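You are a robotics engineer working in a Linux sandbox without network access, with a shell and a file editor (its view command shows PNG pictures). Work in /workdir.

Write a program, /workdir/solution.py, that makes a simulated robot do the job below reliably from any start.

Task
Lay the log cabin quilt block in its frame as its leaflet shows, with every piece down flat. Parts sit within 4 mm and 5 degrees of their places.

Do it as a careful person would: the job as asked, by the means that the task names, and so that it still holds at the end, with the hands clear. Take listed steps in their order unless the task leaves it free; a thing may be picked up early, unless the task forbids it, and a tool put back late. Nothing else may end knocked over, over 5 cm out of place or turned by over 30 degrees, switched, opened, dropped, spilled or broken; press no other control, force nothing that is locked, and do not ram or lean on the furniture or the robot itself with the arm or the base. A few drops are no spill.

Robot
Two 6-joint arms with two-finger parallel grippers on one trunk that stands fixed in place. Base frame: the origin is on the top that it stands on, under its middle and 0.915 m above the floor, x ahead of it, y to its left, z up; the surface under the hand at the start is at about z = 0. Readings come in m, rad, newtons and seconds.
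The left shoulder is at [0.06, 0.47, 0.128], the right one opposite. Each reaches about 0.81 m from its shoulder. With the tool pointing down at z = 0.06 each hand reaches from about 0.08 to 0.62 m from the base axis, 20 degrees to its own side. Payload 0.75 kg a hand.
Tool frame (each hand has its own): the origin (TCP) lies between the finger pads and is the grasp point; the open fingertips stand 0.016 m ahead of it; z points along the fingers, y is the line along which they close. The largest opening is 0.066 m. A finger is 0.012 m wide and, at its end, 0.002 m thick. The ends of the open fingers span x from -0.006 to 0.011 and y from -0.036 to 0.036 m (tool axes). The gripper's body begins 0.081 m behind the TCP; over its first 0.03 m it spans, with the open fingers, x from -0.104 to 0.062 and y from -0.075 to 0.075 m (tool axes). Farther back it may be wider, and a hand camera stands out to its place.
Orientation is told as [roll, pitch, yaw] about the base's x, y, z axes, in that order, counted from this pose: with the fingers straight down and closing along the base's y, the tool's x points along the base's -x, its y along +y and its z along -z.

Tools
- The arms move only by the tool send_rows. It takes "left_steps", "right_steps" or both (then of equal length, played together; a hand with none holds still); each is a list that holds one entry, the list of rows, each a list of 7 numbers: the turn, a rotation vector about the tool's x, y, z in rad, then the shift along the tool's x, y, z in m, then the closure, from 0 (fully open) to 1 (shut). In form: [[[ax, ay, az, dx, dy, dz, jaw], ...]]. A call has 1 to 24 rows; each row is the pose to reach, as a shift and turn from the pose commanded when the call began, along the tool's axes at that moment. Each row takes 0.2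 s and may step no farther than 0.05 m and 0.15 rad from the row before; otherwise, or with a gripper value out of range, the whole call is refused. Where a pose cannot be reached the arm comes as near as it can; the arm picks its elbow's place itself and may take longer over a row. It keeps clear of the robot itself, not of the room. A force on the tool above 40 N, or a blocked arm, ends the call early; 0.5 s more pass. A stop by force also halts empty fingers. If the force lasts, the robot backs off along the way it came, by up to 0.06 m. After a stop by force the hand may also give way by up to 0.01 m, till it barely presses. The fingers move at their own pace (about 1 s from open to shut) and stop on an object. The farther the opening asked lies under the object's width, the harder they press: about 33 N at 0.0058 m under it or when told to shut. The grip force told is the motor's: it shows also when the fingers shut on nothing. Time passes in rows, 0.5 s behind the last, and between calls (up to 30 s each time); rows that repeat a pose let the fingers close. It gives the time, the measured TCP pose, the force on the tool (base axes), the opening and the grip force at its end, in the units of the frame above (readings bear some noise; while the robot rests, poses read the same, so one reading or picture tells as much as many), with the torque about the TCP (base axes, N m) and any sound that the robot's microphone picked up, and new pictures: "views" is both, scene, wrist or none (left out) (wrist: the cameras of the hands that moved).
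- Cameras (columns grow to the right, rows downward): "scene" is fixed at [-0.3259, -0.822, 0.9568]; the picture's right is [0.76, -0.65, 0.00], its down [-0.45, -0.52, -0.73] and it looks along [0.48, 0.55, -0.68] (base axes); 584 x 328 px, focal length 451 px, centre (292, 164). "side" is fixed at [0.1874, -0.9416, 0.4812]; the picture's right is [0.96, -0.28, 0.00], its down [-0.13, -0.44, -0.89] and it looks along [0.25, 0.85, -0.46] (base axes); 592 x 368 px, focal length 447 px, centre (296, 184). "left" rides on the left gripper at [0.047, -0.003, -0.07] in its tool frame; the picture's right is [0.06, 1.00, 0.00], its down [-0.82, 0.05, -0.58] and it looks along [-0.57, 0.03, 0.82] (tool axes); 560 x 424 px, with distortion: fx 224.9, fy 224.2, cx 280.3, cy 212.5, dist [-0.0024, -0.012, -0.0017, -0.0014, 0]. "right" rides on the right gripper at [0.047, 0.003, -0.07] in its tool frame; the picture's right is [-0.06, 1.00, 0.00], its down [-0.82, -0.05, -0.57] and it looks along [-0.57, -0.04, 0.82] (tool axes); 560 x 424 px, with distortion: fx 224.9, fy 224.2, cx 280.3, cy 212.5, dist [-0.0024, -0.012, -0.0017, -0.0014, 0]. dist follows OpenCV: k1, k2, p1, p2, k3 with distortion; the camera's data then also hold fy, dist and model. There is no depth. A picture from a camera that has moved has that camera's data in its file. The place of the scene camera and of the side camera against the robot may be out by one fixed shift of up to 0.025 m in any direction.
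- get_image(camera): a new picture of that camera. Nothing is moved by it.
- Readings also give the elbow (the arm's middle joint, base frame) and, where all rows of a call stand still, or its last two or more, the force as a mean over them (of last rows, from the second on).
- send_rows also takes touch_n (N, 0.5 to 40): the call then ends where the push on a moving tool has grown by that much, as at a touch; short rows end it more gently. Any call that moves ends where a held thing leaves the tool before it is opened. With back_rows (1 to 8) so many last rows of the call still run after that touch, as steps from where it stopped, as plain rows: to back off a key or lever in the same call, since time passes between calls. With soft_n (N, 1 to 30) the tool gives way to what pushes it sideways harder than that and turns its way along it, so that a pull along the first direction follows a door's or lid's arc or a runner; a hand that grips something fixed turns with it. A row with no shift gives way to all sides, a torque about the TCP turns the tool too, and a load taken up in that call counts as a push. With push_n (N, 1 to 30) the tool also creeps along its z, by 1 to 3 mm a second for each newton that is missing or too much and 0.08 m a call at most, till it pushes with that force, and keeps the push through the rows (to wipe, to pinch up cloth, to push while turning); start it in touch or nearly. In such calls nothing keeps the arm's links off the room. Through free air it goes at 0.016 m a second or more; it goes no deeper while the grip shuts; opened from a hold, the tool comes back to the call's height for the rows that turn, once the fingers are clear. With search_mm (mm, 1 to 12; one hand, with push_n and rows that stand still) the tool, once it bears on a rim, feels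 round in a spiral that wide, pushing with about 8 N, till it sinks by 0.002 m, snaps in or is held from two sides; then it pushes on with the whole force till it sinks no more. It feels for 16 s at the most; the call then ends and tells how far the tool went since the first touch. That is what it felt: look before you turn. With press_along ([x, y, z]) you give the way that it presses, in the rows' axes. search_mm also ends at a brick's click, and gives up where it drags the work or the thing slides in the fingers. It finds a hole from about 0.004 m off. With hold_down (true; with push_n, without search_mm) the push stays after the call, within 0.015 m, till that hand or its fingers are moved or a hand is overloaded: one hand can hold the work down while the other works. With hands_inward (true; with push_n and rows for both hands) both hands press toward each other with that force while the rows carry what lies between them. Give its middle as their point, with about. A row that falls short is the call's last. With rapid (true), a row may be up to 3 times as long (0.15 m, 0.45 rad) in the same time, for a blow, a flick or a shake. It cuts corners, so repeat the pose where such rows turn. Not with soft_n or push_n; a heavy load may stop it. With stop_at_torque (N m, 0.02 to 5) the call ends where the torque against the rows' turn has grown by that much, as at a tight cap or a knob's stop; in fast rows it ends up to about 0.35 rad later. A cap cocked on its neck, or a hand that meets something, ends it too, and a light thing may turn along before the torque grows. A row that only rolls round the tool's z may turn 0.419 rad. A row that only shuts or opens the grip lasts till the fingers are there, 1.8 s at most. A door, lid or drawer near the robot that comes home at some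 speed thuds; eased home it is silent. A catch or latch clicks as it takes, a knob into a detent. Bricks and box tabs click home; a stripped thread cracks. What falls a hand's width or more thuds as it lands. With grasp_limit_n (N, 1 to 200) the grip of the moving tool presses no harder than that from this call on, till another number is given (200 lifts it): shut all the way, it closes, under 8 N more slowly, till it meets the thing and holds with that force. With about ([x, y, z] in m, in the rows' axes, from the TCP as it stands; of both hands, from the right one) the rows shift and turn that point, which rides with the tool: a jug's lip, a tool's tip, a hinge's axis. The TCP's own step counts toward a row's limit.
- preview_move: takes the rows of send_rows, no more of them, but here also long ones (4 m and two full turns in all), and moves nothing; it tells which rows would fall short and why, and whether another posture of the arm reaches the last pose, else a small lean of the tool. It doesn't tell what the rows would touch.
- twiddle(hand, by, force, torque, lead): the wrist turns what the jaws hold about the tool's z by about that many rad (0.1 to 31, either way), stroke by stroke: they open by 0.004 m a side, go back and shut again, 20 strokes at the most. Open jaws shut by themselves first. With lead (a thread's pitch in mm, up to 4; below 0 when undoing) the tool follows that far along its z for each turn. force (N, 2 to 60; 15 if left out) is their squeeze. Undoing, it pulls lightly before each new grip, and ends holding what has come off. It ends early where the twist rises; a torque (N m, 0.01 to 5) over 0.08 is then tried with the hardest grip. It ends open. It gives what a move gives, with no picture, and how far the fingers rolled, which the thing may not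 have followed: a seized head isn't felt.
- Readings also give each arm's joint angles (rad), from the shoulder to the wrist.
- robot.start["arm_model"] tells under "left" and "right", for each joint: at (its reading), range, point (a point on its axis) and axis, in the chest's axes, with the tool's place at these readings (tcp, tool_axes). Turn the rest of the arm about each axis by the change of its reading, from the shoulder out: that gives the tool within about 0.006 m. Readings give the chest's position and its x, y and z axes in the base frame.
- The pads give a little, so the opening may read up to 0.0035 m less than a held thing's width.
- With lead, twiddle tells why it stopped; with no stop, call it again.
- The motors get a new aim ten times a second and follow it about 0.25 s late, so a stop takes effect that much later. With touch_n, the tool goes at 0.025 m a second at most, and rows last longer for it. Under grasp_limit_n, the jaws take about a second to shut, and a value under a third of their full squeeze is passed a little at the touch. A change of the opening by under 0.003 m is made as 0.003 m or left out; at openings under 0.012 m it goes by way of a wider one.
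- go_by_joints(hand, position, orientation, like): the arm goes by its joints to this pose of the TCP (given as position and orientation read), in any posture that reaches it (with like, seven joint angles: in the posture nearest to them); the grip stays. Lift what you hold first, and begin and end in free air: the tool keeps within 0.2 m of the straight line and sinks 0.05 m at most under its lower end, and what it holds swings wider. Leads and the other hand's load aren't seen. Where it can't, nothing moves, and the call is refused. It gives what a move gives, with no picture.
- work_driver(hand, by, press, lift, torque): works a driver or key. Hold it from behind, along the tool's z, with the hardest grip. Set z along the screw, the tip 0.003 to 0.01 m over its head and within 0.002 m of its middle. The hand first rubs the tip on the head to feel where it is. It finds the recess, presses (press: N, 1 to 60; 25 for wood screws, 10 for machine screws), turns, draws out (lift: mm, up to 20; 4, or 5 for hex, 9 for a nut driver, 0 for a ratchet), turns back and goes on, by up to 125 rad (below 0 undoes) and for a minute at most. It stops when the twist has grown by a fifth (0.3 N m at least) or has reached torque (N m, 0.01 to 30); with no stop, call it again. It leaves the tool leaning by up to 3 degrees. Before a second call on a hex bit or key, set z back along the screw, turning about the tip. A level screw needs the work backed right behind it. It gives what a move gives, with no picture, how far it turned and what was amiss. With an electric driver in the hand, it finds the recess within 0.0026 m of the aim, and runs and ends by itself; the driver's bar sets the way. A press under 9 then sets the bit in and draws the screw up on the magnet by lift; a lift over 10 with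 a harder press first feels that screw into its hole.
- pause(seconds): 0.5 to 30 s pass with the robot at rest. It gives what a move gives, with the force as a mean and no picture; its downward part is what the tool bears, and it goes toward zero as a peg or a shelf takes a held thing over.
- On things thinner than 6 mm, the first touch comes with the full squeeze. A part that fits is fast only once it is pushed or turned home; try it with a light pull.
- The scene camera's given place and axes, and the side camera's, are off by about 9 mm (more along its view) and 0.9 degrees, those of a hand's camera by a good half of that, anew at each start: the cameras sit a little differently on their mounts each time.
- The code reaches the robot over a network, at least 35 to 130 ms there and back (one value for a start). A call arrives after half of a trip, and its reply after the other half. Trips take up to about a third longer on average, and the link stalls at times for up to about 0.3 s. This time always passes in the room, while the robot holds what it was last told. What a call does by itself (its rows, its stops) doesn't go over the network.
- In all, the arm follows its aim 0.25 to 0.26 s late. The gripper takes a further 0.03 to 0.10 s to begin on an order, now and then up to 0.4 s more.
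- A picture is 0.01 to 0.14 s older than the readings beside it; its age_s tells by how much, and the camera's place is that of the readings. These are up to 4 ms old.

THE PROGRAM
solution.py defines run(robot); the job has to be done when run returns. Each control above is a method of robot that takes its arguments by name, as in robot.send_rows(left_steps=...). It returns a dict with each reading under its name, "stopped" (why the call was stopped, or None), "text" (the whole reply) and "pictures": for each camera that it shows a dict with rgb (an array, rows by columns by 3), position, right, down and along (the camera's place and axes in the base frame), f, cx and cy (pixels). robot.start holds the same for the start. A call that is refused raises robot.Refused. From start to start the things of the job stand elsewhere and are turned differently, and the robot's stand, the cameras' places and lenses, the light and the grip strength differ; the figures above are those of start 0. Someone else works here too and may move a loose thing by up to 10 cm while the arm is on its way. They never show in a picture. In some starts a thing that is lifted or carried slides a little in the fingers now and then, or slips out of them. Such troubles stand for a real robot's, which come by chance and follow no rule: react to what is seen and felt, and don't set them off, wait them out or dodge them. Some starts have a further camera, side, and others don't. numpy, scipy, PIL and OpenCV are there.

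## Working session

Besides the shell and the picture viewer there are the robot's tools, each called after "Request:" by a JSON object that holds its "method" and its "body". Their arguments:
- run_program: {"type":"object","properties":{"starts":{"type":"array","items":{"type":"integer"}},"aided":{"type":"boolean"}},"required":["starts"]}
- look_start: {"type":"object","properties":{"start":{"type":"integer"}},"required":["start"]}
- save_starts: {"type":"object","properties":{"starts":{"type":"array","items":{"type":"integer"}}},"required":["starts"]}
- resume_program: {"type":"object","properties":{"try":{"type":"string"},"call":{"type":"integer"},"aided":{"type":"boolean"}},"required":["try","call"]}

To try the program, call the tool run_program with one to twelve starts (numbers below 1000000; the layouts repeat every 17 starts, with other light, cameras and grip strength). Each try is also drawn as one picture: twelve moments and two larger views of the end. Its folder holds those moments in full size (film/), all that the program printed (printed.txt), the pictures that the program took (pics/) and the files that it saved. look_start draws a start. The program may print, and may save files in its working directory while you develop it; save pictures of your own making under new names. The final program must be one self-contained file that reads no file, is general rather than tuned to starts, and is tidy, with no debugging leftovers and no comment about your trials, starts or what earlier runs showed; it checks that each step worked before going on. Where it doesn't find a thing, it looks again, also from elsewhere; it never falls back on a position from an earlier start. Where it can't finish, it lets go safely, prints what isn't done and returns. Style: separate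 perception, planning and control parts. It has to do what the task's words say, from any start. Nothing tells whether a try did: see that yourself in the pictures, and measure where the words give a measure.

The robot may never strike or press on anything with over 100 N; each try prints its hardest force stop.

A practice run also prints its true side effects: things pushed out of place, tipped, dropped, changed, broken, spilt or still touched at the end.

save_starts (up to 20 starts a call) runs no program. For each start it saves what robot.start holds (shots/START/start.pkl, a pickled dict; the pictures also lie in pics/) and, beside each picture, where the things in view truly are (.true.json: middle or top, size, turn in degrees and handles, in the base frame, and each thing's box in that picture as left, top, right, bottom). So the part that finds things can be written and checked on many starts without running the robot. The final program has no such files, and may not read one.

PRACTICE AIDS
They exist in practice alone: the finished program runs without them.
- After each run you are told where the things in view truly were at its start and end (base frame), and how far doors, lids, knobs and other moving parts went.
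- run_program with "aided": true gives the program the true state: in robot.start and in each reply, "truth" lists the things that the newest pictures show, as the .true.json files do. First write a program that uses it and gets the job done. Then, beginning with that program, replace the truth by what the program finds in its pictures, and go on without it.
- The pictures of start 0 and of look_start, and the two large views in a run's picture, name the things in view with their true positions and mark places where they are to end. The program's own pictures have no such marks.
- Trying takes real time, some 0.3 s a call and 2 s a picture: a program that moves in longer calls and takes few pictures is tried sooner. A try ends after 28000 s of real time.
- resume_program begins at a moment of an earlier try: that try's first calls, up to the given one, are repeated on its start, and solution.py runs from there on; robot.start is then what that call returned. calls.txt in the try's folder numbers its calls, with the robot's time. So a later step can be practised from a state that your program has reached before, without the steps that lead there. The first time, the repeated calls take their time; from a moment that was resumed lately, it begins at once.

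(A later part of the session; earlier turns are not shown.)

```bash
cd /workdir && cat src/2_perception.py
```

```text
# ======================================================================================
# Perception
# ======================================================================================

# Per material its shades, lit and shaded: hue and its tolerance in degrees, then the ranges of
# saturation and of brightness, where the table's white has brightness 1.
SHADES = {
    'blue': [(222, 12, 0.25, 1.0, 0.12, 2.0)],
    'purple': [(266, 14, 0.20, 1.0, 0.12, 2.0), (290, 28, 0.25, 1.0, 0.08, 0.45)],
    'green': [(125, 22, 0.18, 1.0, 0.12, 2.0)],
    'red': [(358, 7, 0.42, 1.0, 0.15, 2.0)],
    'yellow': [(55, 8, 0.22, 1.0, 0.70, 2.0), (43, 7, 0.50, 1.0, 0.30, 2.0)],
    'pink': [(322, 20, 0.06, 0.35, 0.85, 2.0), (346, 16, 0.20, 0.48, 0.30, 1.0)],
    'cream': [(0, 360, 0.0, 0.05, 1.02, 2.0), (52, 30, 0.025, 0.12, 0.85, 2.0), (46, 16, 0.08, 0.32, 0.50, 0.92)],
    'rim': [(0, 24, 0.06, 0.42, 0.15, 0.78)],
    'wood': [(40, 12, 0.12, 0.55, 0.65, 2.0)],
}
MATERIALS = list(SHADES)
PALE = ('pink', 'cream')    # these lose their hue where the picture is overexposed

# The outline of the finger on the tool's +y side as its camera sees it, y counted from the pad:
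# along the inner back edge to the tip, then up the outer front edge and out along its carriage.
FINGERTIP = 16 * MM
FINGER_OUTLINE = np.array([(-21.6, 4.7, -30), (-4.75, 0, 16), (4.75, 0, 16), (4.75, 3.1, 16),
                           (10.4, 15.1, -12), (13.0, 20.5, -24), (14.5, 70, -24)]) * MM

PROFILE_STEP = 0.5          # pixels between the samples across an edge


def table_white(rgb):
    """The colour of the table: the median of the bright pixels that have hardly any hue."""
    pixels = rgb.reshape(-1, 3).astype(np.float32)
    most, least = pixels.max(1), pixels.min(1)
    pale = (most - least < 0.14 * most) & (most < 253)
    pale &= least > 0.8 * np.percentile(least[pale], 90)
    return np.median(pixels[pale], axis=0)


def finger_outlines(opening):
    outline = FINGER_OUTLINE + (0, opening / 2, 0)
    return outline, outline * (1, -1, 1)


class Picture:
    """A hand camera's picture, freed of lens distortion, with the pose that it was taken from."""

    def __init__(self, data, white, calibration, angles, mount):
        self.calibration, self.angles, self.mount = calibration, angles, mount
        self.place()
        self.focal = np.array([data['f'], data.get('fy', data['f'])])
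        self.centre = np.array([data['cx'], data['cy']])
        lens = np.array([[self.focal[0], 0, self.centre[0]], [0, self.focal[1], self.centre[1]], [0, 0, 1]])
        self.extent = np.array(data['rgb'].shape[1::-1])
        maps = cv2.initUndistortRectifyMap(lens, np.asarray(data.get('dist', np.zeros(5)), float), None, lens,
                                           tuple(map(int, self.extent)), cv2.CV_32FC1)
        self.rgb = cv2.remap(data['rgb'].astype(np.float32), *maps, cv2.INTER_CUBIC,
                             borderMode=cv2.BORDER_REPLICATE)
        self.clear = np.zeros(self.rgb.shape[:2], np.float32)       # 1 where the room can be seen
        self.clear[3:-3, 3:-3] = 1
        smooth = np.maximum(cv2.GaussianBlur(self.rgb, (0, 0), 0.8), 1)
        exposure = np.clip(table_white(data['rgb']).mean() / white.mean(), 0.85, 1.15)
        self._hsv = cv2.cvtColor(np.float32(smooth / (white * exposure)), cv2.COLOR_RGB2HSV)
        self._glare = ramp(smooth.max(2), 248, 253) * ramp(smooth.min(2), 215, 230)
        self._likeness = {}

    def place(self):
        """Brings the poses up to date with the arm's calibration."""
        self.tool = self.calibration.tool(self.angles)
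        self.camera = self.tool @ self.mount

    def _hide(self, corners, margin):
        polygon = np.int32(corners.round())
        cv2.fillPoly(self.clear, [polygon], 0)
        cv2.polylines(self.clear, [polygon], True, 0, 2 * margin + 1)

    def hide_fingers(self, opening):
        for outline in finger_outlines(opening):
            corners = self.pixels(apply(inv(self.mount), outline))
            back = corners[1] + 1000 * unit(corners[0] - corners[1])
            out = corners[-2] + 1000 * unit(corners[-1] - corners[-2])
            self._hide(np.vstack([back, corners[1:-1], out]), 4)

    def hide_piece(self, piece):
        self._hide(cv2.convexHull(np.float32(self.project(piece.corners()))), 3)

    def pixels(self, in_camera):
        return in_camera[..., :2] / np.maximum(in_camera[..., 2:], 1e-3) * self.focal + self.centre

    def project(self, points):
        return self.pixels(apply(inv(self.camera), points))

    def rays(self, pixels):
        flat = (pixels - self.centre) / self.focal
        return np.concatenate([flat, np.ones_like(flat[..., :1])], -1) @ self.camera[:3, :3].T

    def likeness(self, material):
        """Per pixel, from 0 to 1, how well its colour suits the material."""
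        if material not in self._likeness:
            hue, saturation, value = cv2.split(self._hsv)
            shades = [ramp(abs(wrap(hue - middle, 360)), 1.5 * tolerance, 0.8 * tolerance)
                      * ramp(saturation, 0.7 * pale - 1e-3, 1.2 * pale) * ramp(saturation, 1.25 * strong, 0.9 * strong)
                      * ramp(value, dark - 0.07, dark + 0.05) * ramp(value, bright + 0.08, bright - 0.04)
                      for middle, tolerance, pale, strong, dark, bright in SHADES[material]]
            self._likeness[material] = np.float32(np.max(shades + [0.8 * self._glare * (material in PALE)], axis=0))
        return self._likeness[material]


def sample(image, pixels):
    """Values of the image at an array of pixels; 0 outside it."""
    if not pixels.size:
        return np.zeros(pixels.shape[:-1] + image.shape[2:], np.float32)
    grid = np.clip(pixels, -9, 9999).astype(np.float32).reshape(len(pixels), -1, 2)
    return cv2.remap(image, grid, None, cv2.INTER_LINEAR).reshape(pixels.shape[:-1] + image.shape[2:])


def face_label(body_index, material, axis, sign):
    return (body_index * len(MATERIALS) + MATERIALS.index(material)) * 6 + 2 * axis + (sign > 0)


def faces_seen(picture, bodies, pixels):
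    """The label of the modelled face that each pixel shows, -1 for none."""
    rays = picture.rays(pixels).reshape(-1, 3)
    labels, nearest = np.full(len(rays), -1), np.full(len(rays), np.inf)
    for index, body in enumerate(bodies):
        origin = apply(inv(body.pose), picture.camera[:3, 3])
        slope = 1 / ((rays @ body.pose[:3, :3]).T + 1e-12)
        for box in body.boxes:
            middle, reach = (box.centre - origin)[:, None] * slope, box.half[:, None] * abs(slope)
            entries = middle - reach
            enter = entries.max(0)
            hit = np.flatnonzero((enter < (middle + reach).min(0)) & (enter > 0) & (enter < nearest))
            axis = entries[:, hit].argmax(0)
            labels[hit] = face_label(index, box.material, axis, -slope[axis, hit])
            nearest[hit] = enter[hit]
    return labels.reshape(pixels.shape[:-1])


def box_edges(box):
    """Per edge its middle, its half as a vector, and its two faces as (axis, sign), the top first."""
    for along, first, second in ((0, 2, 1), (1, 2, 0), (2, 0, 1)):
        for one in (1, -1):
            for other in (1, -1):
                middle = np.zeros(3)
                middle[[first, second]] = one * box.half[first], other * box.half[second]
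                yield box.centre + middle, np.eye(3)[along] * box.half[along], ((first, one), (second, other))


class Edges:
    """Points on the model edges that the picture should show, and the search across them."""

    SPACING = 3 * MM

    def __init__(self, picture, bodies, measured):
        self.picture, self.bodies = picture, bodies
        rows = []
        for index, body in enumerate(bodies):
            if body in measured:
                rows += self._facing_edges(index, body, len(rows))
        table = np.vstack(rows) if rows else np.zeros((0, 15))
        in_camera = apply(inv(picture.camera), table[:, :3])
        table = table[(in_camera[:, 2] > 0.02) & (sample(picture.clear, picture.pixels(in_camera)) > 0.99)]
        pixel = picture.project(table[:, :3])
        along = picture.project(table[:, :3] + table[:, 3:6]) - pixel
        normal = unit(along[:, ::-1] * (1, -1))
        inward = picture.project(table[:, :3] + table[:, 6:9]) - pixel
        normal *= np.where((normal * inward).sum(1) > 0, -1, 1)[:, None]
        around = faces_seen(picture, bodies, pixel[:, None] + normal[:, None] * np.c_[[-3, -0.6, 0.6, 3]])
        looks = np.where(around < 0, -1, around % (6 * len(MATERIALS)))     # faces that look alike show no edge
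        materials = np.where(around < 0, -1, looks // 6)
        rounded = (materials[:, 1:3] == MATERIALS.index('rim')).all(1)      # nor do the faces of the rim
        seen = (around[:, 1] == table[:, 9]) & (looks[:, 1] != looks[:, 2]) & ~rounded
        table, around = table[seen], around[seen]
        self.point, self.pixel, self.normal = table[:, :3], pixel[seen], normal[seen]
        self.owner, self.edge, self.of_top, self.end, self.crease = table[:, 10:15].astype(int).T
        self.length = np.minimum(norm(along[seen], axis=1), 8)
        self.edge_length = np.bincount(self.edge, self.length)[self.edge]
        self.alone = (around[:, 0] == around[:, 1]) & (around[:, 2] == around[:, 3])
        self.inside, self.outside = materials[seen, 1], materials[seen, 3]
        self.merges = (self.inside == self.outside) & (around[:, 3] // (6 * len(MATERIALS)) != self.owner)

    def _facing_edges(self, index, body, number):
        eye, rotation, rows = apply(inv(body.pose), self.picture.camera[:3, 3]), body.pose[:3, :3], []
        for box in body.boxes:
            for middle, half, faces in box_edges(box):
                facing = [face for face in faces if (eye - middle)[face[0]] * face[1] > 0]
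                in_shadow = box.material == 'wood' and faces[0] == (2, -1)
                if not facing or in_shadow or norm(half) < 4 * MM:
                    continue
                face = facing[0]
                other = faces[1] if face == faces[0] else faces[0]
                count = max(3, int(2 * norm(half) / self.SPACING))
                points = middle + np.outer((np.arange(count) + 1) * 2 / (count + 1) - 1, half)
                facts = np.r_[rotation @ half * 2 / (count + 1), -other[1] * MM * rotation[:, other[0]],
                              face_label(index, box.material, *face), index, number + len(rows),
                              faces[0] == (2, 1), faces[1][1] * (faces[1][0] == 0), len(facing) == 2]
                rows.append(np.c_[apply(body.pose, points), np.tile(facts, (count, 1))])
        return rows

    def _across(self, image, reach):
        steps = np.arange(-reach, reach + 0.01, PROFILE_STEP)
        line = self.pixel[:, None] + self.normal[:, None] * steps[:, None]
        along = self.normal[:, None, ::-1] * (1, -1)
        return np.mean([sample(image, line + along * offset) for offset in (-1.5, 0, 1.5)], axis=0)

    def _slopes(self, reach):
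        """The change of colour over two pixels at each step across the edges."""
        colours = self._across(self.picture.rgb, reach + 1)
        clear = self._across(self.picture.clear, reach + 1) > 0.99
        return (colours[:, 4:] - colours[:, :-4]) * (clear[:, 4:] & clear[:, :-4])[..., None]

    def evidence(self, reach):
        """How well each step across each edge suits that edge, by contrast and by colour."""
        slopes = self._slopes(reach)
        strength = norm(slopes, axis=2)
        score = 0.5 * strength / (strength + 20)
        darkening = -slopes.mean(2)
        score += 0.4 * (self.crease & self.of_top)[:, None] * darkening / (abs(darkening) + 15)
        boundary = self.inside != self.outside
        for material in np.unique(np.r_[self.inside, self.outside]):
            if material >= 0:
                likeness = self._across(self.picture.likeness(MATERIALS[material]), reach + 2)
                fall = likeness[:, :-8] - likeness[:, 8:]
                sense = 0.6 * (self.inside == material) - 0.3 * (self.outside == material)
                score += (boundary * sense)[:, None] * fall
        clear = self._across(self.picture.clear, reach) > 0.99
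        return np.where(clear, score, 0.15)

    def offsets(self, reach):
        """Where, in pixels, the picture's edge lies across each point, and how strong it is."""
        strength = norm(self._slopes(reach + 1), axis=2)
        steps = np.arange(-reach, reach + 0.01, PROFILE_STEP)
        inner = strength[:, 2:-2]
        peaks = (inner >= strength[:, 1:-3]) & (inner >= strength[:, 3:-1])
        best = (peaks * inner / (1 + (steps / reach) ** 2)).argmax(1)
        rows = np.arange(len(best))
        before, peak, after = (strength[rows, best + 2 + step] for step in (-2, 0, 2))
        fraction = np.clip((after - before) / (2 * np.maximum(2 * peak - before - after, 1e-3)), -0.5, 0.5)
        return steps[best] + fraction, peak * peaks[rows, best]

    def jacobian(self, measured):
        """Pixels across each edge per shift and turn of the tool, then of each measured body."""
        camera = self.picture.camera
        seen = apply(inv(camera), self.point)
        scaled = self.normal * self.picture.focal / seen[:, 2:]
        push = np.c_[scaled, -(scaled * seen[:, :2]).sum(1) / seen[:, 2]] @ camera[:3, :3].T

        def about(placement):
            return np.c_[push, np.cross(self.point - placement[:3, 3], push)]

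        return np.hstack([-about(self.picture.tool)] +
                         [about(body.pose) * (self.owner == self.bodies.index(body))[:, None] for body in measured])


def best_step(evidence, weights, jacobian, offset):
    """The step, in spreads, that brings the most evidence onto the edges: a cross-entropy search.
    offset is how many spreads the pose already lies from the expected one."""
    random = np.random.default_rng(0)
    middle = evidence.shape[1] // 2
    rows = np.arange(len(evidence)) * evidence.shape[1]
    mean, covariance = np.zeros(len(offset)), np.eye(len(offset)) * 1.5
    best = mean
    for blur in (5, 4, 3, 2, 1.5, 1):
        smooth = gaussian_filter1d(evidence, blur, axis=1)
        smooth[:, [0, -1]] = 0
        steps = random.multivariate_normal(mean, covariance + 1e-6 * np.eye(len(mean)), 1200)
        steps[0], steps[1] = 0, best
        columns = np.clip(steps @ jacobian.T / PROFILE_STEP + middle + 0.5, 0, 2 * middle).astype(int)
        merit = 80 * smooth.ravel()[columns + rows] @ weights / weights.sum() - 0.5 * ((steps + offset) ** 2).sum(1)
        elite = steps[np.argsort(-merit)[:50]]
        best, mean, covariance = elite[0], elite.mean(0), 1.5 * np.atleast_2d(np.cov(elite.T))
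    return best


class Support(namedtuple('Support', 'length edges ends colour')):
    def confirms(self, ends, share):
        """The picture shows a piece there, with at least so many ends and that share of its edges."""
        return (self.length > 60 and self.edges > share and self.colour > share - 0.15
                and sum(end > 0.35 for end in self.ends) >= ends and min(self.ends) > 0.12)


class Belief:
    """The covariance of the errors of some things' estimates, as a Kalman filter keeps it."""

    def __init__(self, things):
        ends = np.cumsum([thing.UNKNOWNS for thing in things])
        self.slots = {thing: slice(end - thing.UNKNOWNS, end) for thing, end in zip(things, ends)}
        self.covariance = np.zeros((ends[-1], ends[-1]))

    def fade(self, thing, kept):
        """Keeps only this share of each of the thing's errors."""
        shares = np.ones(len(self.covariance))
        shares[self.slots[thing]] = kept
        self.covariance *= np.outer(shares, shares)

    def loosen(self, effects):
        """Adds independent errors; effects tells per thing how each of them moves its unknowns."""
        root = np.zeros((len(self.covariance), next(iter(effects.values())).shape[1]))
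        for thing, effect in effects.items():
            root[self.slots[thing]] = effect
        self.covariance += root @ root.T

    def unsettle(self, body, own, riders=()):
        """The body may have moved by a spread in its own axes, and the riders along with it."""
        motions = np.kron(np.eye(2), body.pose[:3, :3]) * own
        self.loosen({each: carried(motions, body.pose, each.pose) for each in (body, *riders)})

    def put(self, body, placement, own, witness=None):
        """Starts the body anew at a pose.  If a picture or an arm is the witness of that pose, the
        body shares the errors of its calibration, except where the spread is zero."""
        body.pose = placement
        self.fade(body, 0)
        if witness:
            shared = carried(witness.calibration.jacobian(witness.angles), witness.tool, placement)
            transfer = np.eye(len(self.covariance))
            transfer[self.slots[body], self.slots[witness.calibration]] = shared * np.c_[own > 0]
            self.covariance = transfer @ self.covariance @ transfer.T
        self.unsettle(body, own)
        return self


class Fit:
    """Changes the estimates, as far as the belief allows, until the edges of the measured bodies
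    lie on the picture's.  Its own unknowns are independent and counted in standard deviations."""

    FAINTEST_EDGE = 9

    def __init__(self, belief, picture, bodies, measured):
        self.belief, self.picture, self.bodies, self.measured = belief, picture, list(bodies), measured
        effect = np.zeros((1 + len(measured), 6, len(belief.covariance)))
        if picture.calibration in belief.slots:
            effect[0, :, belief.slots[picture.calibration]] = picture.calibration.jacobian(picture.angles)
        for rows, body in zip(effect[1:], measured):
            rows[:, belief.slots[body]] = np.eye(6)
        effect = np.vstack(effect)
        variances, axes = np.linalg.eigh(effect @ belief.covariance @ effect.T)
        deviations, axes = np.sqrt(variances[variances > 1e-12]), axes[:, variances > 1e-12]
        self.root, self.gain = axes * deviations, belief.covariance @ effect.T @ axes / deviations
        self.first = {thing: thing.estimate for thing in belief.slots if thing.estimate is not None}
        self.moved, self.information = np.zeros(len(deviations)), np.eye(len(deviations))

    def _move(self, step):
        self.moved = self.moved + step
        changes = self.gain @ self.moved
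        for thing, estimate in self.first.items():
            thing.adjust(estimate, changes[self.belief.slots[thing]])
        self.picture.place()

    def conclude(self, confirmed):
        """Adds what the picture told to the belief if it is confirmed, and else takes it all back."""
        if confirmed:
            self.belief.covariance -= self.gain @ (np.eye(len(self.moved)) - inv(self.information)) @ self.gain.T
        else:
            self._move(-self.moved)
        return confirmed

    def search(self, *bodies):
        """Coarse alignment of bodies that move as one, as far across the picture as they may be off."""
        for share, farthest in ((1, 35), (0.4, 12)):
            edges = Edges(self.picture, self.bodies, bodies)
            if len(edges.point) < 8:
                break
            some = slice(None, None, 1 + len(edges.point) // 400)
            jacobian = edges.jacobian(self.measured)[some] @ self.root
            reach = int(min(farthest, share * (4 * np.percentile(norm(jacobian, axis=1), 90) + 3)))
            if reach > 4:
                weights = (edges.length / np.sqrt(edges.edge_length + 10))[some]
                ways = np.linalg.svd(jacobian * np.sqrt(weights)[:, None], full_matrices=False)[2][:6]
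                self._move(best_step(edges.evidence(reach)[some], weights, jacobian @ ways.T, ways @ self.moved) @ ways)
        return self

    def refine(self):
        """Fine alignment of all together, by robust least squares."""
        for reach in (3, 2, 1.5):
            edges = Edges(self.picture, self.bodies, self.measured)
            if not len(edges.point):
                break
            offsets, strength = edges.offsets(reach)
            jacobian = edges.jacobian(self.measured)
            shared = 0.12 ** 2 + (0.12 * MM * norm(jacobian[:, :3], axis=1)) ** 2     # by a whole edge
            trust = edges.length / (5 * 0.4 ** 2 + edges.edge_length * shared)
            trust *= ramp(strength, self.FAINTEST_EDGE - 3, 25) * np.where(edges.alone, 1, 0.1)
            jacobian, step = jacobian @ self.root, np.zeros(len(self.moved))
            for scale in np.array([1, 0.6, 0.4, 0.3]) * reach:
                weights = trust / (1 + ((offsets - jacobian @ step) / scale) ** 2) ** 2
                self.information = jacobian.T @ (jacobian * weights[:, None]) + np.eye(len(step))
                step = np.linalg.solve(self.information, jacobian.T @ (weights * offsets) - self.moved)
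            self._move(step)
        return self

    def support(self, *bodies):
        """How far the picture bears the bodies out: the length of their edges in view, the share
        of it that is found, that share at each end in view, and the share of the right colour."""
        edges = Edges(self.picture, self.bodies, bodies)
        if len(edges.point) < 8:
            return Support(0, 0, [], 0)
        offsets, strength = edges.offsets(2)
        scale = self.picture.focal[0] / apply(inv(self.picture.camera), edges.point)[:, 2]
        tolerance = np.where(edges.alone, np.clip(0.6 * MM * scale, 1, 2), 2.5)
        found = (abs(offsets) < tolerance) & (strength > self.FAINTEST_EDGE)
        weights = edges.length * np.where(edges.alone, 1, 0.3)
        across = edges.normal[:, None] * np.c_[[2.5, 4, 5.5]]
        inside, outside = edges.pixel[:, None] - across, edges.pixel[:, None] + across
        colour = np.zeros(len(found))
        for material in np.unique(edges.inside):
            mine = edges.inside == material
            colour[mine] = sample(self.picture.likeness(MATERIALS[material]), inside[mine]).max(1)
        ends = {}
        for edge in np.unique(edges.edge[edges.end != 0]):
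            mine = edges.edge == edge
            if mine.sum() >= 4:
                within, beyond = (np.median(sample(self.picture.rgb, side[mine]), axis=(0, 1))
                                  for side in (inside, outside))
                shown = max(found[mine].mean() * ramp(norm(within - beyond), 8, 18), 0.7 * edges.merges[mine].mean())
                end = edges.end[mine][0]
                ends[end] = max(ends.get(end, 0), colour[mine].mean() * max(shown, 0.25))
        return Support(edges.length.sum(), np.average(found, weights=weights), list(ends.values()),
                       np.average(colour, weights=weights))


class Print:
    """The dots on a piece's top, as one picture shows them.  In later pictures they tell how the
    piece lies, also where its ends merge with what is behind them."""

    STEP = 0.6 * MM
    MARGIN = 1.5 * MM
    BLUR = 2.5                              # pixels by which the surroundings shine into the top
    FARTHEST_SLIDE = np.array([40, 12])     # steps along and across
    FAIR_MATCH, GOOD_MATCH = 0.55, 0.8

    def __init__(self, picture, piece):
        self.piece = piece
        self.points, self.strip = self._grid(0), self._grid(self.FARTHEST_SLIDE)
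        self.shade, self.known = self._top(picture, piece.pose)

    def _grid(self, beyond):
        rows, columns = (self.piece.size[:2] / 2 - self.MARGIN) // self.STEP + beyond
        x, y = np.mgrid[-rows:rows + 1, -columns:columns + 1] * self.STEP
        return np.dstack([x, y, np.full(x.shape, self.piece.size[2] / 2)])

    @staticmethod
    def _flattened(picture, placement, points):
        """The green, in which all prints show, at points of the top's plane, and which of them are in view."""
        pixels = picture.project(apply(placement, points))
        shade = np.log(np.maximum(sample(picture.rgb, pixels)[..., 1], 0) + 20)
        return shade, np.float32(sample(picture.clear, pixels) > 0.99)

    def _top(self, picture, placement):
        """The same for the top itself, without its blurred border."""
        shade, clear = self._flattened(picture, placement, self.points)
        scales = norm(np.gradient(picture.project(apply(placement, self.points)), self.STEP, axis=(0, 1)), axis=3)
        border = (self.piece.size[:2] / 2 - abs(self.points[..., :2])) * scales.transpose(1, 2, 0)
        return shade, clear * (border.min(2) > self.BLUR)

    @staticmethod
    def _dots(shade, known, blur):
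        """The shade without its grain and without the slow changes of the light."""
        fine, coarse = (cv2.GaussianBlur(shade * known, (0, 0), width)
                        / (cv2.GaussianBlur(known, (0, 0), width) + 1e-6) for width in (blur, 1.5 + blur))
        return (fine - coarse) * known

    def _slide(self, picture, placement):
        """The best match of the print, and its pose, among poses that differ by a slide."""
        shade, clear = self._flattened(picture, placement, self.strip)
        seen, dots = self._dots(shade, clear, 1.5), self._dots(self.shade, self.known, 1.5)
        seen, dots = (np.tanh(image / (2 * dots.std() + 1e-6)) for image in (seen, dots))
        product, energy = (cv2.matchTemplate(*pair, cv2.TM_CCORR) for pair in ((seen, dots), (seen ** 2, self.known)))
        matches = product / np.sqrt(np.maximum(energy, 0) * (dots ** 2).sum() + 1e-6)
        steps = np.unravel_index(matches.argmax(), matches.shape) - self.FARTHEST_SLIDE
        return matches.max(), placement @ shift(*steps * self.STEP)

    def _settle(self, picture, guess):
        """The match and the pose after least squares on the shades."""
        own, moved = self.piece.freedom(4, 2, 3, 6), np.zeros(6)
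        own[3] = 1 * DEG
        for blur in (3, 3, 2, 2, 1.2, 1.2, 1.2):
            placement = guess @ twist(moved * own)
            shade, clear = self._top(picture, placement)
            both = clear * self.known
            inner = cv2.erode(both, np.ones((3, 3))) > 0
            if inner.sum() < 0.4 * self.known.sum() + 1:
                return 0, guess
            seen, dots = (self._dots(image, both, blur) for image in (shade, self.shade))
            slope, points = np.dstack(np.gradient(seen, self.STEP))[inner], self.points[inner]
            seen, dots, rays = seen[inner], dots[inner], points - apply(inv(placement), picture.camera[:3, 3])
            push = np.c_[slope, -(slope * rays[:, :2]).sum(1) / rays[:, 2]]
            jacobian = np.c_[push, np.cross(points, push)] * own
            misses = dots * seen.std() / (dots.std() + 1e-9) - seen
            weights = 1 / (8 * np.pi * blur ** 2 * (misses.var() + 0.25 * misses ** 2) + 1e-12)
            moved += np.linalg.solve(jacobian.T @ (jacobian * weights[:, None]) + np.eye(6),
                                     jacobian.T @ (weights * misses) - moved)
        return seen @ dots / (norm(seen) * norm(dots) + 1e-9), guess @ twist(moved * own)

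    def locate(self, picture, guess):
        """The pose, at the guess or slid and tipped from it, at which the print shows; else None."""
        match, placement = self._settle(picture, guess)
        if match < self.GOOD_MATCH:
            tries = [self._slide(picture, guess @ shift(z=up * MM) @ spin(y=pitch * DEG))
                     for up in (-6, -3, 0, 3) for pitch in range(-24, 25, 3)]
            other = self._settle(picture, max(tries, key=itemgetter(0))[1])
            if other[0] > match + 0.05:
                match, placement = other
        return placement if match >= self.FAIR_MATCH else None


def calibrate_mount(pictures, nominal):
    """The camera's true pose in the tool frame, from the outline of the fingers in pictures that
    are given as (picture, opening).  Returns it with the share of the outline that was found."""
    limits = spread(5, 5, 0.5, 0.5)
    views = []
    for picture, opening in pictures:
        points, tangents = [], []
        for outline, sense in zip(finger_outlines(opening), (1, -1)):
            for corner, count in ((0, 24), (1, 6), (3, 24)):
                side = outline[corner + 1] - outline[corner]
                points.append(outline[corner] + np.outer((np.arange(count) + 1) / (count + 1), side))
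                tangents.append(np.tile(unit(side) * sense * MM, (count, 1)))
        views.append((picture, picture.rgb.max(2), np.vstack(points), np.vstack(tangents)))

    def outline_in(picture, points, tangents, steps):
        mounts = nominal[:3, :3] @ Rotation.from_rotvec(steps[:, 3:] * limits[3:]).as_matrix()
        eyes = nominal[:3, 3] + steps[:, :3] * limits[:3]
        pixel, ahead = (picture.pixels((place - eyes[:, None]) @ mounts) for place in (points, points + tangents))
        return pixel, unit((ahead - pixel)[..., ::-1] * (1, -1))

    def contrast(steps, blur):
        shares = []
        for picture, brightness, points, tangents in views:
            smooth = cv2.GaussianBlur(brightness, (0, 0), blur)
            pixel, normal = outline_in(picture, points, tangents, steps)
            inside, outside = (sample(smooth, pixel + normal * sense * max(blur, 0.8)) for sense in (-1, 1))
            shares.append((outside - inside) / (abs(outside - inside) + 60))
        return np.hstack(shares)

    random = np.random.default_rng(0)
    mean, covariance = np.zeros(6), np.eye(6) * 1.5
    for blur in (8, 6, 4, 3, 2, 1.5, 1, 0.7, 0.5, 0.5, 0.5, 0.5):
        steps = random.multivariate_normal(mean, covariance, 1000)
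        elite = steps[np.argsort(0.5 * (steps ** 2).sum(1) - 300 * contrast(steps, blur).mean(1))[:60]]
        mean, covariance = elite.mean(0), 2 * np.cov(elite.T)
    mount = pose(nominal[:3, 3] + mean[:3] * limits[:3], nominal[:3, :3] @ turn(mean[3:] * limits[3:]))
    return mount, (contrast(mean[None], 0.5) > 0.2).mean()
```

```bash
cd /workdir && cat src/3_scene.py
```

```text
class HandCamera:
    """Turns the robot's replies into pictures, once it knows how it sits on the hand."""

    def __init__(self, start, calibration):
        self.calibration, self.side = calibration, calibration.chain.side
        data = start['pictures'][self.side]
        axes = Rotation.from_matrix(np.c_[data['right'], data['down'], data['along']]).as_matrix()
        self.mount = inv(read_tool(start, self.side) @ Calibration.PADS) @ pose(data['position'], axes)
        self.white = table_white(data['rgb'])

    def picture(self, reply):
        picture = Picture(reply['pictures'][self.side], self.white, self.calibration,
                          self.calibration.chain.angles_in(reply), self.mount)
        picture.hide_fingers(reply[self.side + '_opening'])
        return picture

    def calibrate(self, replies):
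        self.white = np.median([table_white(reply['pictures'][self.side]['rgb']) for reply in replies], axis=0)
        views = [(self.picture(reply), reply[self.side + '_opening']) for reply in replies]
        mount, share = calibrate_mount(views, self.mount)
        if share > 0.7:
            self.mount = mount
        return share > 0.7


class TopView:
    """What a picture shows, laid out as seen from straight above, for matching outlines."""

    def __init__(self, picture, step):
        self.picture, self.step = picture, step
        eye, ahead = picture.camera[:3, 3], picture.camera[:3, 2]
        axis = self._axis(max(0.3, 1.1 * eye[2]))
        self.grid = eye[:2] + eye[2] * ahead[:2] + np.dstack(np.meshgrid(axis, axis, indexing='ij'))

    def _axis(self, radius):
        return np.arange(-(radius // self.step), radius // self.step + 1) * self.step

    def layer(self, image, height):
        return sample(image, self.picture.project(np.dstack([self.grid, np.full(self.grid.shape[:2], height)])))

    def matches(self, terms, radius, period, count):
        """The best (score, position, yaw) for a sum of terms (layer, stencil(x, y), weight)."""
        x, y = np.meshgrid(self._axis(radius), self._axis(radius), indexing='ij')
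        yaws = np.arange(-period / 2, period / 2, 5 * DEG)
        scores = np.zeros((len(yaws),) + self.grid.shape[:2], np.float32)
        for score, cos, sin in zip(scores, np.cos(yaws), np.sin(yaws)):
            for layer, stencil, weight in terms:
                kernel = np.float32(stencil(abs(cos * x + sin * y), abs(cos * y - sin * x)))
                score += cv2.filter2D(layer, -1, weight * kernel / kernel.sum(), borderType=cv2.BORDER_CONSTANT)
        best = scores.max(0)
        peaks = np.argwhere((best == cv2.dilate(best, np.ones((9, 9)))) & (best > 0.25))
        return [(best[row, column], self.grid[row, column], yaws[scores[:, row, column].argmax()])
                for row, column in sorted(peaks, key=lambda peak: -best[tuple(peak)])[:count]]


def frame_candidates(picture):
    """Poses at which a square of dark rim shows, the camera being a little higher or lower."""
    def band(inner, outer):
        return lambda x, y: (inner <= np.maximum(x, y)) & (np.maximum(x, y) < outer)

    view, eye, found = TopView(picture, 4 * MM), picture.camera[:3, 3], []
    for scale in (0.93, 1, 1.07):
        rim, wood = (view.layer(picture.likeness(material) * picture.clear, eye[2] - scale * (eye[2] - RIM_TOP))
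                     for material in ('rim', 'wood'))
        terms = [(rim, band(OPENING, OUTSIDE), 1), (rim, band(OUTSIDE + 6 * MM, OUTSIDE + 20 * MM), -0.5),
                 (rim, band(OPENING - 20 * MM, OPENING - 6 * MM), -0.5), (wood, band(0, OPENING), 0.3)]
        found += [(score, level((*eye[:2] + (position - eye[:2]) / scale, 0), yaw))
                  for score, position, yaw in view.matches(terms, 0.19, np.pi / 2, 1)]
    return [placement for _, placement in sorted(found, key=lambda match: -match[0])]


def piece_candidates(picture, piece, base):
    """Poses at which the piece's colour fills its outline, if it lies at the height base."""
    view = TopView(picture, 3 * MM)
    length, width, height = piece.size
    levels = (base + 0.2 * height, base + height)
    clear = np.minimum(*(view.layer(picture.clear, z) for z in levels))
    filled = np.minimum(*(view.layer(picture.likeness(piece.colour), z) for z in levels)) * clear

    def inside(x, y, margin=0.0):
        return (x < length / 2 + margin) & (y < width / 2 + margin)

    around = filled + 0.3 * (1 - clear)
    terms = [(1.5 * filled - 0.5 * clear, inside, 1),
             (around, lambda x, y: inside(x, y, 12 * MM) & (y > width / 2 + 3 * MM), -0.5),
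             (around, lambda x, y: inside(x, y, 12 * MM) & (x > length / 2 + 3 * MM) & (y < width / 2), -0.5)]
    return [level((*position, base + height / 2), yaw)
            for _, position, yaw in view.matches(terms, length / 2 + 25 * MM, np.pi, 3)]


class Scene:
    """Where the frame and the pieces are.  Each picture refines that and the arms' calibration."""

    NEARBY = 0.08       # how far a calibration's remainder holds

    def __init__(self, calibrations):
        self.frame = Frame()
        self.pieces = [Piece(entry) for entry in PATTERN]
        self.held = None
        self.belief = Belief([*calibrations, self.frame, *self.pieces])
        for calibration in calibrations:
            self.belief.loosen({calibration: np.diag(Calibration.SPREAD)})
        self._viewpoints = {}

    def bodies(self):
        return [body for body in [self.frame] + self.pieces if body.pose is not None and body is not self.held]

    def on_frame(self):
        return [body for body in self.bodies() if body.on_frame]

    def unsettle(self, body, own):
        self.belief.unsettle(body, own, self.on_frame() if body is self.frame else ())

    def put(self, piece, placement, own, witness):
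        """Notes the piece at a new pose, which a picture or an arm tells within a spread."""
        self.belief.put(piece, placement, own, witness)
        piece.on_frame = (self.frame.pose is not None and
                          abs(apply(inv(self.frame.pose), placement[:3, 3])[:2]).max() < OUTSIDE)

    def enter(self, picture):
        """Lets the calibration's remainder fade with the way from that camera's last picture."""
        calibration = picture.calibration
        step = difference(picture.tool, self._viewpoints.get(calibration, picture.tool))
        self._viewpoints[calibration] = picture.tool
        kept = np.ones(Calibration.UNKNOWNS)
        kept[Calibration.REMAINDER] = 0.95 * np.exp(-(norm(step[:3]) + 0.1 * norm(step[3:])) / self.NEARBY)
        calibration.estimate = calibration.estimate * kept
        self.belief.fade(calibration, kept)
        self.belief.loosen({calibration: np.diag(np.sqrt(1 - kept ** 2) * Calibration.SPREAD)})
        picture.place()

    def follow_frame(self, picture, *unsettled, anew=False):
        """Aligns the frame and what rests on it, but for the unsettled pieces, with the picture.
        Tells whether they are there: anew the picture has to prove that, else only not to gainsay it."""
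        group = [body for body in self.on_frame() if body not in unsettled]
        fit = Fit(self.belief, picture, self.bodies(), group).search(*group).refine()
        support = fit.support(*group)
        length, share = (500, 0.75) if anew else (120, 0.5)
        return fit.conclude(support.length > length and support.edges > share) or (support.length < 180 and not anew)

    def _fit_alone(self, picture, piece, guess, own):
        """Aligns the piece's edges with the picture, leaving all else as it is."""
        bodies = [body for body in self.bodies() if body is not piece] + [piece]
        return Fit(Belief([piece]).put(piece, guess, own), picture, bodies, [piece]).search(piece).refine()

    def _follow_print(self, picture, piece):
        """Aligns the piece by its print, if that shows near by, and then by its edges."""
        placement = piece.print.locate(picture, piece.pose) if piece.print else None
        if placement is not None:
            self._fit_alone(picture, piece, placement, piece.freedom(0.6, 0.4, 0.8, 1.2))
        return placement is not None

    def follow_piece(self, picture, piece):
        """Aligns the piece with the picture, and tells whether it is about where it was."""
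        if self._follow_print(picture, piece):
            self.put(piece, piece.pose, piece.freedom(0.5, 0.3, 0.7, 0.7), picture)
            return True
        fit = Fit(self.belief, picture, self.bodies(), [piece]).search(piece).refine()
        return fit.conclude(fit.support(piece).confirms(ends=1, share=0.6))

    def follow_held(self, picture, grip):
        """The held piece's pose in the tool frame, or None if it is not about where grip says."""
        piece = self.held
        piece.pose = picture.tool @ grip
        if not self._follow_print(picture, piece):
            fit = self._fit_alone(picture, piece, piece.pose, piece.freedom(1, 0.7, 2, 2))
            if not fit.support(piece).confirms(ends=1, share=0.6):
                return None
        picture.hide_piece(piece)
        return inv(picture.tool) @ piece.pose

    def shows(self, picture, piece):
        """Whether the piece's top is in view and has its colour."""
        pixels = picture.project(apply(piece.pose, (np.mgrid[-0.4:0.4:9j, -0.3:0.3:3j, 0.5:1].reshape(3, -1).T
                                                    * piece.size)))
        bodies = self.bodies()
        mine = faces_seen(picture, bodies, pixels) == face_label(bodies.index(piece), piece.colour, 2, 1)
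        pixels = pixels[mine & (sample(picture.clear, pixels) > 0.99)]
        return len(pixels) > 3 and sample(picture.likeness(piece.colour), pixels).mean() > 0.4

    def clearance(self, points, piece):
        """How far the points keep from the table and from all bodies but the piece."""
        return min([points[:, 2].min()] +
                   [(abs(apply(inv(body.pose), points) - box.centre) - box.half).max(1).min()
                    for body in self.bodies() if body is not piece for box in body.boxes])

    def clutter(self, picture, points):
        """The share of the points at which the picture shows a piece's colour, but the model no piece."""
        pixels = picture.project(points)
        free = (faces_seen(picture, self.bodies(), pixels) < 0) * sample(picture.clear, pixels)
        colours = {piece.colour for piece in self.pieces if not piece.laid}
        return np.mean(free * np.max([sample(picture.likeness(colour), pixels) for colour in colours], axis=0))

    def find_frame(self, picture):
        """Looks for the frame all over the picture; what rests on it goes along."""
        frame = self.frame
        before = {body: body.pose for body in self.on_frame()}
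        last = before.get(frame, pose())
        for candidate in frame_candidates(picture):
            frame.pose = level(candidate[:3, 3], yaw_of(last) + wrap(yaw_of(candidate) - yaw_of(last), np.pi / 2))
            for body in before:
                body.pose = frame.pose @ inv(last) @ before[body]
            self.unsettle(frame, spread(8, 0, 0, 3))
            if self.follow_frame(picture, anew=True):
                return True
        frame.pose = None
        for body in before:
            body.pose = before[body]
        return False

    def find_piece(self, picture, piece, anyhow=False):
        """Looks for the piece all over the picture: lying flat on a tray, or else lying anyhow."""
        piece.pose = piece.print = None
        if (picture.likeness(piece.colour) * picture.clear).sum() < 80:
            return False
        others = self.bodies()
        guesses = [(TRAY_FLOOR, 0)]
        if anyhow:
            guesses += [(FLOOR, 0), (0.035, 0), (0.012, 12), (0.03, 12)]
        best, best_merit = None, 0
        for base, tilt in guesses:
            for candidate in piece_candidates(picture, piece, base):
                if candidate[0, 3] > WORK_DEPTH:
                    continue
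                support = self._fit_alone(picture, piece, candidate, piece.freedom(6, 5, 6, tilt)).support(piece)
                merit = support.edges + 0.3 * support.colour - 0.04 * bool(tilt)
                if support.confirms(ends=2, share=0.8) and merit > best_merit and not self._taken(piece, others):
                    best, best_merit = (piece.pose, tilt), merit
        piece.pose = None
        if best:
            self.put(piece, best[0], piece.freedom(4, 4, 3, best[1] / 3), picture)
        return best is not None

    @staticmethod
    def _taken(piece, others):
        """Whether the piece's middle would lie within another piece of its colour."""
        return any((abs(apply(inv(other.pose), piece.pose[:3, 3])) < other.size / 2).all()
                   for other in others if isinstance(other, Piece) and other.colour == piece.colour)
```

```bash
cd /workdir && cat src/4_control.py && cat dev/hooks.py dev/extra.py dev/build.sh
```

```text
# ======================================================================================
# Control
# ======================================================================================

class Arm:
    """Moves one hand to true poses.

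    Each soft joint only moves once its command leads it by enough to overcome weight and
    friction, so the rows carry that lead.  The last row of a move leads by the weight alone, so
    that the joints do not creep on.
    """

    WIDEST = 0.066
    FAST, SLOW, GENTLE = 28 * MM, 12 * MM, 3 * MM       # mean way per row
    TURN_PER_METRE = 3.2                                # a row's turn per way

    def __init__(self, robot, side):
        self.robot, self.side = robot, side
        self.chain = Chain(robot.start, side)
        self.calibration = Calibration(self.chain)
        self.reply = robot.start
        self.command = None                 # the pose last sent; unknown at first and after a stop
        self.closure = 0.0
        self.learnt = np.zeros((2, 6))      # additions to the leads, backward and forward

    @property
    def angles(self):
        return self.chain.angles_in(self.reply)

    @property
    def tool(self):
        return self.calibration.tool(self.angles)

    @property
    def opening(self):
        return self.reply[self.side + '_opening']

    def _command_for(self, angles, directions):
        """The pose to send for these angles, the joints moving backward (-1), forward (1) or not."""
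        reach = norm((self.chain.forward(angles)[0][:3, 3] - self.chain.shoulder)[:2])
        backward, forward = self.learnt + 1e-3 * np.array([[-3, -1.5 - 87 * reach, -13, -2.5, -4, -3],
                                                           [3, 9.5 - 29 * reach, 0.5, 2.5, 5, 3]])
        return self.chain.forward(angles + (backward + forward + directions * (forward - backward)) / 2)[0]

    def _path(self, goals, pace):
        """Poses a row apart, easing into and out of each goal."""
        path = [self.tool]
        for goal in goals:
            first = path[-1]
            step = difference(goal, first)
            rows = int(np.ceil(max(norm(step[:3]), norm(step[3:]) / self.TURN_PER_METRE) / pace)) + 1
            path += [displaced(first, step * (1 - np.cos(np.pi * row / rows)) / 2) for row in range(1, rows + 1)]
        return path[1:]

    def _follow(self, goals, pace):
        """Goes through the poses.  Gives the joints' last directions and their misses."""
        angles = [self.angles]
        for tool in self._path(goals, pace):
            angles.append(self.calibration.angles_for(tool, angles[-1]))
        changes = np.diff(angles, axis=0)
        directions = np.sign(changes) * (abs(changes) > 1e-4)
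        commands = [self._command_for(*row) for row in zip(angles, np.vstack([directions[0], directions]))]
        self._send(commands + [commands[-1], self._command_for(angles[-1], 0)])
        return directions[-1], angles[-1] - self.angles

    def _send(self, commands):
        poses = [self.command]
        for command in commands:
            first = poses[-1]
            step = difference(command, first)
            parts = int(max(norm(step[:3]) / 0.049, norm(step[3:]) / 0.147)) + 1
            poses += [displaced(first, step * (part + 1) / parts) for part in range(parts)]
        for batch in np.array_split(poses[1:], np.ceil((len(poses) - 1) / 24)):
            self._rows([[*turn_of(step), *step[:3, 3]] for step in inv(self.command) @ batch])
            self.command = batch[-1]

    def _rows(self, rows):
        rows = [[*map(float, row), self.closure] for row in rows]
        self._call(self.robot.send_rows, views='none', **{self.side + '_steps': [rows]})

    def _call(self, control, **arguments):
        try:
            self.reply = control(**arguments)
            trouble = self.reply['stopped'] or ('out of reach' if 'out of reach' in self.reply['text'] else None)
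        except self.robot.Refused as refusal:
            trouble = refusal
        if trouble:
            self.command = None
            raise Mishap(f'the {self.side} arm stopped: {trouble}')

    def move(self, *goals, pace=FAST, within=None):
        """Goes through the poses; in free air, within tells how near to settle at the last."""
        directions, misses = self._follow(goals, pace)
        for _ in range(4 if within else 0):
            for row, direction in enumerate((-1, 1)):
                self.learnt[row] += 0.15 * misses * (directions == direction)
            self.learnt = np.clip(self.learnt, -6e-3, 6e-3)
            miss = difference(goals[-1], self.tool)
            if max(abs(miss[:3]).max(), 0.1 * abs(miss[3:]).max()) < within:
                break
            directions, misses = self._follow(goals[-1:], self.GENTLE)

    def regain(self, height, yaws):
        """Rises to free air and levels the hand by the joints, within a range of yaws.  After that
        the command is known."""
        if self.tool[2, 3] < height - 0.01:
            self.command = self._command_for(self.angles, 0)
            self._follow([self.chain.drawn_in(shift(z=height - self.tool[2, 3]) @ self.tool)], self.SLOW)
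        reading = read_tool(self.reply, self.side)
        yaw = float(np.clip(yaw_of(reading @ FINGERS_DOWN), *yaws))
        goal = self.chain.drawn_in(level(reading[:3, 3] + (0, 0, 10 * MM), yaw) @ FINGERS_DOWN)
        self._call(self.robot.go_by_joints, hand=self.side, position=goal[:3, 3].tolist(),
                   orientation=[0.0, 0.0, yaw], like=list(self.reply[self.side + '_joint angles']))
        self.command = goal

    def set_fingers(self, opening, wait=True):
        """Sets the opening at once, or else during the next move."""
        self.closure = float(np.clip(1 - opening / self.WIDEST, 0, 1))
        if wait:
            self._rows([np.zeros(6)])

    def photograph(self):
        """The last readings together with a new picture."""
        return {**self.reply, 'pictures': self.robot.get_image(camera=self.side)['pictures']}


# ---------------- development hooks ----------------
import pickle as _pickle, time as _time, os as _os, traceback as _tb
np.set_printoptions(suppress=True, linewidth=200, precision=1)
_LOG = open('log.txt', 'w'); _S = dict(n=0, call=0, t=0, job=None, replies=[]); _ims = []
def log(*a):
    print(f'[{_S["call"]:3d} {_S["t"]:5.0f}]', *a, file=_LOG); _LOG.flush()
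_print = print
def print(*a, **k):
    _print(*a, **k)
    if 'file' not in k: log('PRINT', *a)
_U = np.array([MM] * 3 + [DEG] * 3)
def _draw(pic, bodies, measured=None, z=1.5, text=''):
    im = np.clip(pic.rgb[..., ::-1] * (.7 + .3 * pic.clear[..., None]), 0, 255).astype(np.uint8)
    im = cv2.resize(im, None, fx=z, fy=z, interpolation=cv2.INTER_CUBIC)
    e = Edges(pic, bodies, measured or bodies)
    if len(e.point):
        o, s = e.offsets(2)
        for p, a, b, al in zip(e.pixel, o, s, e.alone):
            c = ((0, 255, 0) if al else (255, 255, 0)) if abs(a) < (1 if al else 2) and b > 9 else (0, 0, 255)
            cv2.circle(im, tuple(np.int32((p + .5) * z * 16 - 8).tolist()), int(z * 10), c, -1, cv2.LINE_AA, 4)
    im = np.ascontiguousarray(im[::-1, ::-1]); cv2.putText(im, text, (5, 18), 0, .55, (0, 255, 255), 1, cv2.LINE_AA)
    return im
def _save(pic, bodies, text, measured=None):
    _os.makedirs('ov', exist_ok=True); _S['n'] += 1
    cv2.imwrite(f'ov/{_S["call"]:03d}_{_S["n"]:03d}.jpg', _draw(pic, bodies, measured, text=f'{_S["call"]} {text}'), [1, 85])
def _wrap(cls, name):
    def deco(f):
        old = getattr(cls, name); setattr(cls, name, lambda *a, **k: f(old, *a, **k))
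    return deco
_sup = []
@_wrap(Fit, 'support')
def _(old, s, *b):
    r = old(s, *b); _sup[:] = [f'L{r.length:.0f} e{r.edges:.2f} c{r.colour:.2f} ends{[round(float(x),2) for x in r.ends]}', s]
    return r
@_wrap(Fit, 'conclude')
def _(old, s, ok):
    body = s.measured[0]; y = s.root @ s.moved
    a = inv(s.first[body]) @ s.picture.calibration._tool(s.picture.angles, s.first[s.picture.calibration]); b = inv(body.pose) @ s.picture.tool
    log('  follow', body.name, ok, _sup[0], 'rel', difference(b, a) / _U, 'chi %.1f' % norm(s.moved), 'at', body.pose[:3, 3] / MM, round(yaw_of(body.pose) / DEG, 1))
    _save(s.picture, s.bodies, f'{"" if ok else "FAILED "}follow {body.name} {_sup[0]}', s.measured)
    return old(s, ok)
_match = []
@_wrap(Print, '_settle')
def _(old, s, *a):
    r = old(s, *a); _match.append(round(float(r[0]), 2)); return r
@_wrap(Print, 'locate')
def _(old, s, pic, guess):
    _match.clear(); r = old(s, pic, guess); sc = _S['job'].scene
    if sc.held is None:
        log('  print', s.piece.name, _match, None if r is None else difference(inv(guess) @ r, pose()) / _U)
        if r is not None: s.piece.pose = r; _save(pic, sc.bodies(), f'print {_match}', [s.piece])
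    return r
@_wrap(Job, '__init__')
def _(old, s, robot): old(s, robot); _S['job'] = s
@_wrap(Scene, 'follow_held')
def _(old, s, pic, grip):
    clear = pic.clear.copy(); _sup[:] = ['']; r = old(s, pic, grip)
    nominal = inv(shift(z=s.held.size[2] / 2 + FINGERTIP) @ FINGERS_DOWN)
    log('  held', _match, _sup[0], None if r is None else difference(inv(nominal) @ r, pose()) / _U, 'SLID %.1f' % ((r[2, 3] - grip[2, 3]) / MM) if r is not None and abs(r[2, 3] - grip[2, 3]) > 1e-3 else '')
    after, pic.clear = pic.clear, clear; _save(pic, s.bodies() + [s.held], f'held {r is not None} {_match} {_sup[0]}', [s.held]); pic.clear = after
    return r
@_wrap(Scene, 'shows')
def _(old, s, pic, piece):
    r = old(s, pic, piece); log('  shows', piece.name, r); return r
@_wrap(Scene, 'find_frame')
def _(old, s, pic):
    r = old(s, pic); log('  find_frame', r, _sup[:1], s.frame.pose is not None and (s.frame.pose[:2, 3] / MM, round(yaw_of(s.frame.pose) / DEG, 1)))
    r or _save(pic, s.bodies(), f'find_frame {r}'); return r
@_wrap(Scene, 'find_piece')
def _(old, s, pic, piece, anyhow=False):
    r = old(s, pic, piece, anyhow)
    if r or anyhow:
        log('  find_piece', piece.name, r, r and (piece.pose[:3, 3] / MM, round(yaw_of(piece.pose) / DEG, 1), round(tilt_of(piece.pose) / DEG, 1), piece.on_frame))
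        _save(pic, s.bodies(), f'find {piece.name} {r}')
    return r
@_wrap(Arm, 'move')
def _(old, s, *goals, **k):
    c = _S['call']
    old(s, *goals, **k)
    log('  move', s.side[0], goals[-1][:3, 3] / MM, round(yaw_of(goals[-1] @ FINGERS_DOWN) / DEG), 'miss', difference(s.tool, goals[-1]) / _U, 'calls', _S['call'] - c, 'op', round(s.opening / MM, 1))
@_wrap(Arm, 'creep')
def _(old, s, *goals):
    old(s, *goals)
    log('  move', s.side[0], goals[-1][:3, 3] / MM, round(yaw_of(goals[-1] @ FINGERS_DOWN) / DEG), 'miss', difference(s.tool, goals[-1]) / _U, 'calls 1 sag', round(s.sag / MM, 1))
@_wrap(Seat, 'misfit')
def _(old, s, placement):
    r = old(s, placement); q = inv(s.pose) @ placement; e = apply(q @ flip_toward(0, yaw_of(q), s.period), np.array([(1, 0, -1), (-1, 0, -1)]) * s.size / 2); e = e[np.argsort(-e[:, 0])]
    log('  MISFIT along %.1f' % (e[:, 0].mean() / MM), 'outward', e[:, 1] * (s.side or 1) / MM, 'up', (e[:, 2] - FLOOR) / MM); return r
@_wrap(HandCamera, 'calibrate')
def _(old, s, replies):
    m = s.mount; r = old(s, replies); log('  mount', s.side, r, difference(s.mount, m) / _U); return r
for _n in [n for n in ('pick', 'insert', 'hand_on', 'check', 'search', 'let_go', 'inspect', 'nudge', 'survey', 'put_back', 'right_up') if hasattr(Job, n)]:
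    def _mk(n):
        @_wrap(Job, n)
        def _(old, s, *a, **k):
            log(n.upper(), *[x.name if hasattr(x, 'name') else x.arm.side for x in a if isinstance(x, (Piece, Hand))]); return old(s, *a, **k)
    _mk(_n)
class _Spy:
    def __init__(s, robot): s._r = robot; s.start = robot.start; s.Refused = robot.Refused
    def __getattr__(s, n):
        f = getattr(s._r, n)
        def g(**k):
            r = f(**k); _S['call'] += 1; _S['t'] = r.get('t', _S['t'])
            if r.get('stopped') or 'sound' in r['text'] or 'heard' in r['text']: log('REPLY', r['stopped'], [l for l in r['text'].split('\n') if not l.startswith(('left_', 'right_', 'chest'))])
            _S['replies'].append((n, {**r, 'pictures': {c: {a: b for a, b in p.items() if a != 'rgb'} for c, p in r['pictures'].items()}}))
            return r
        return g
_run = run
def run(robot):
    t0 = _time.process_time()
    try: _run(_Spy(robot))
    except Exception: log(_tb.format_exc()); raise
    finally:
        _pickle.dump((robot.start, _S['replies']), open('replies.pkl', 'wb')); log('cpu', round(_time.process_time() - t0))
ATTEMPTS = 5
#!/bin/sh
cd /workdir && cat src/[0-9]_*.py > solution.py
[ "$1" = final ] || cat dev/hooks.py >> solution.py
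[ -f dev/extra.py ] && [ "$1" != final ] && cat dev/extra.py >> solution.py
python3 -m py_compile solution.py && rm -rf __pycache__ && wc -l solution.py
```

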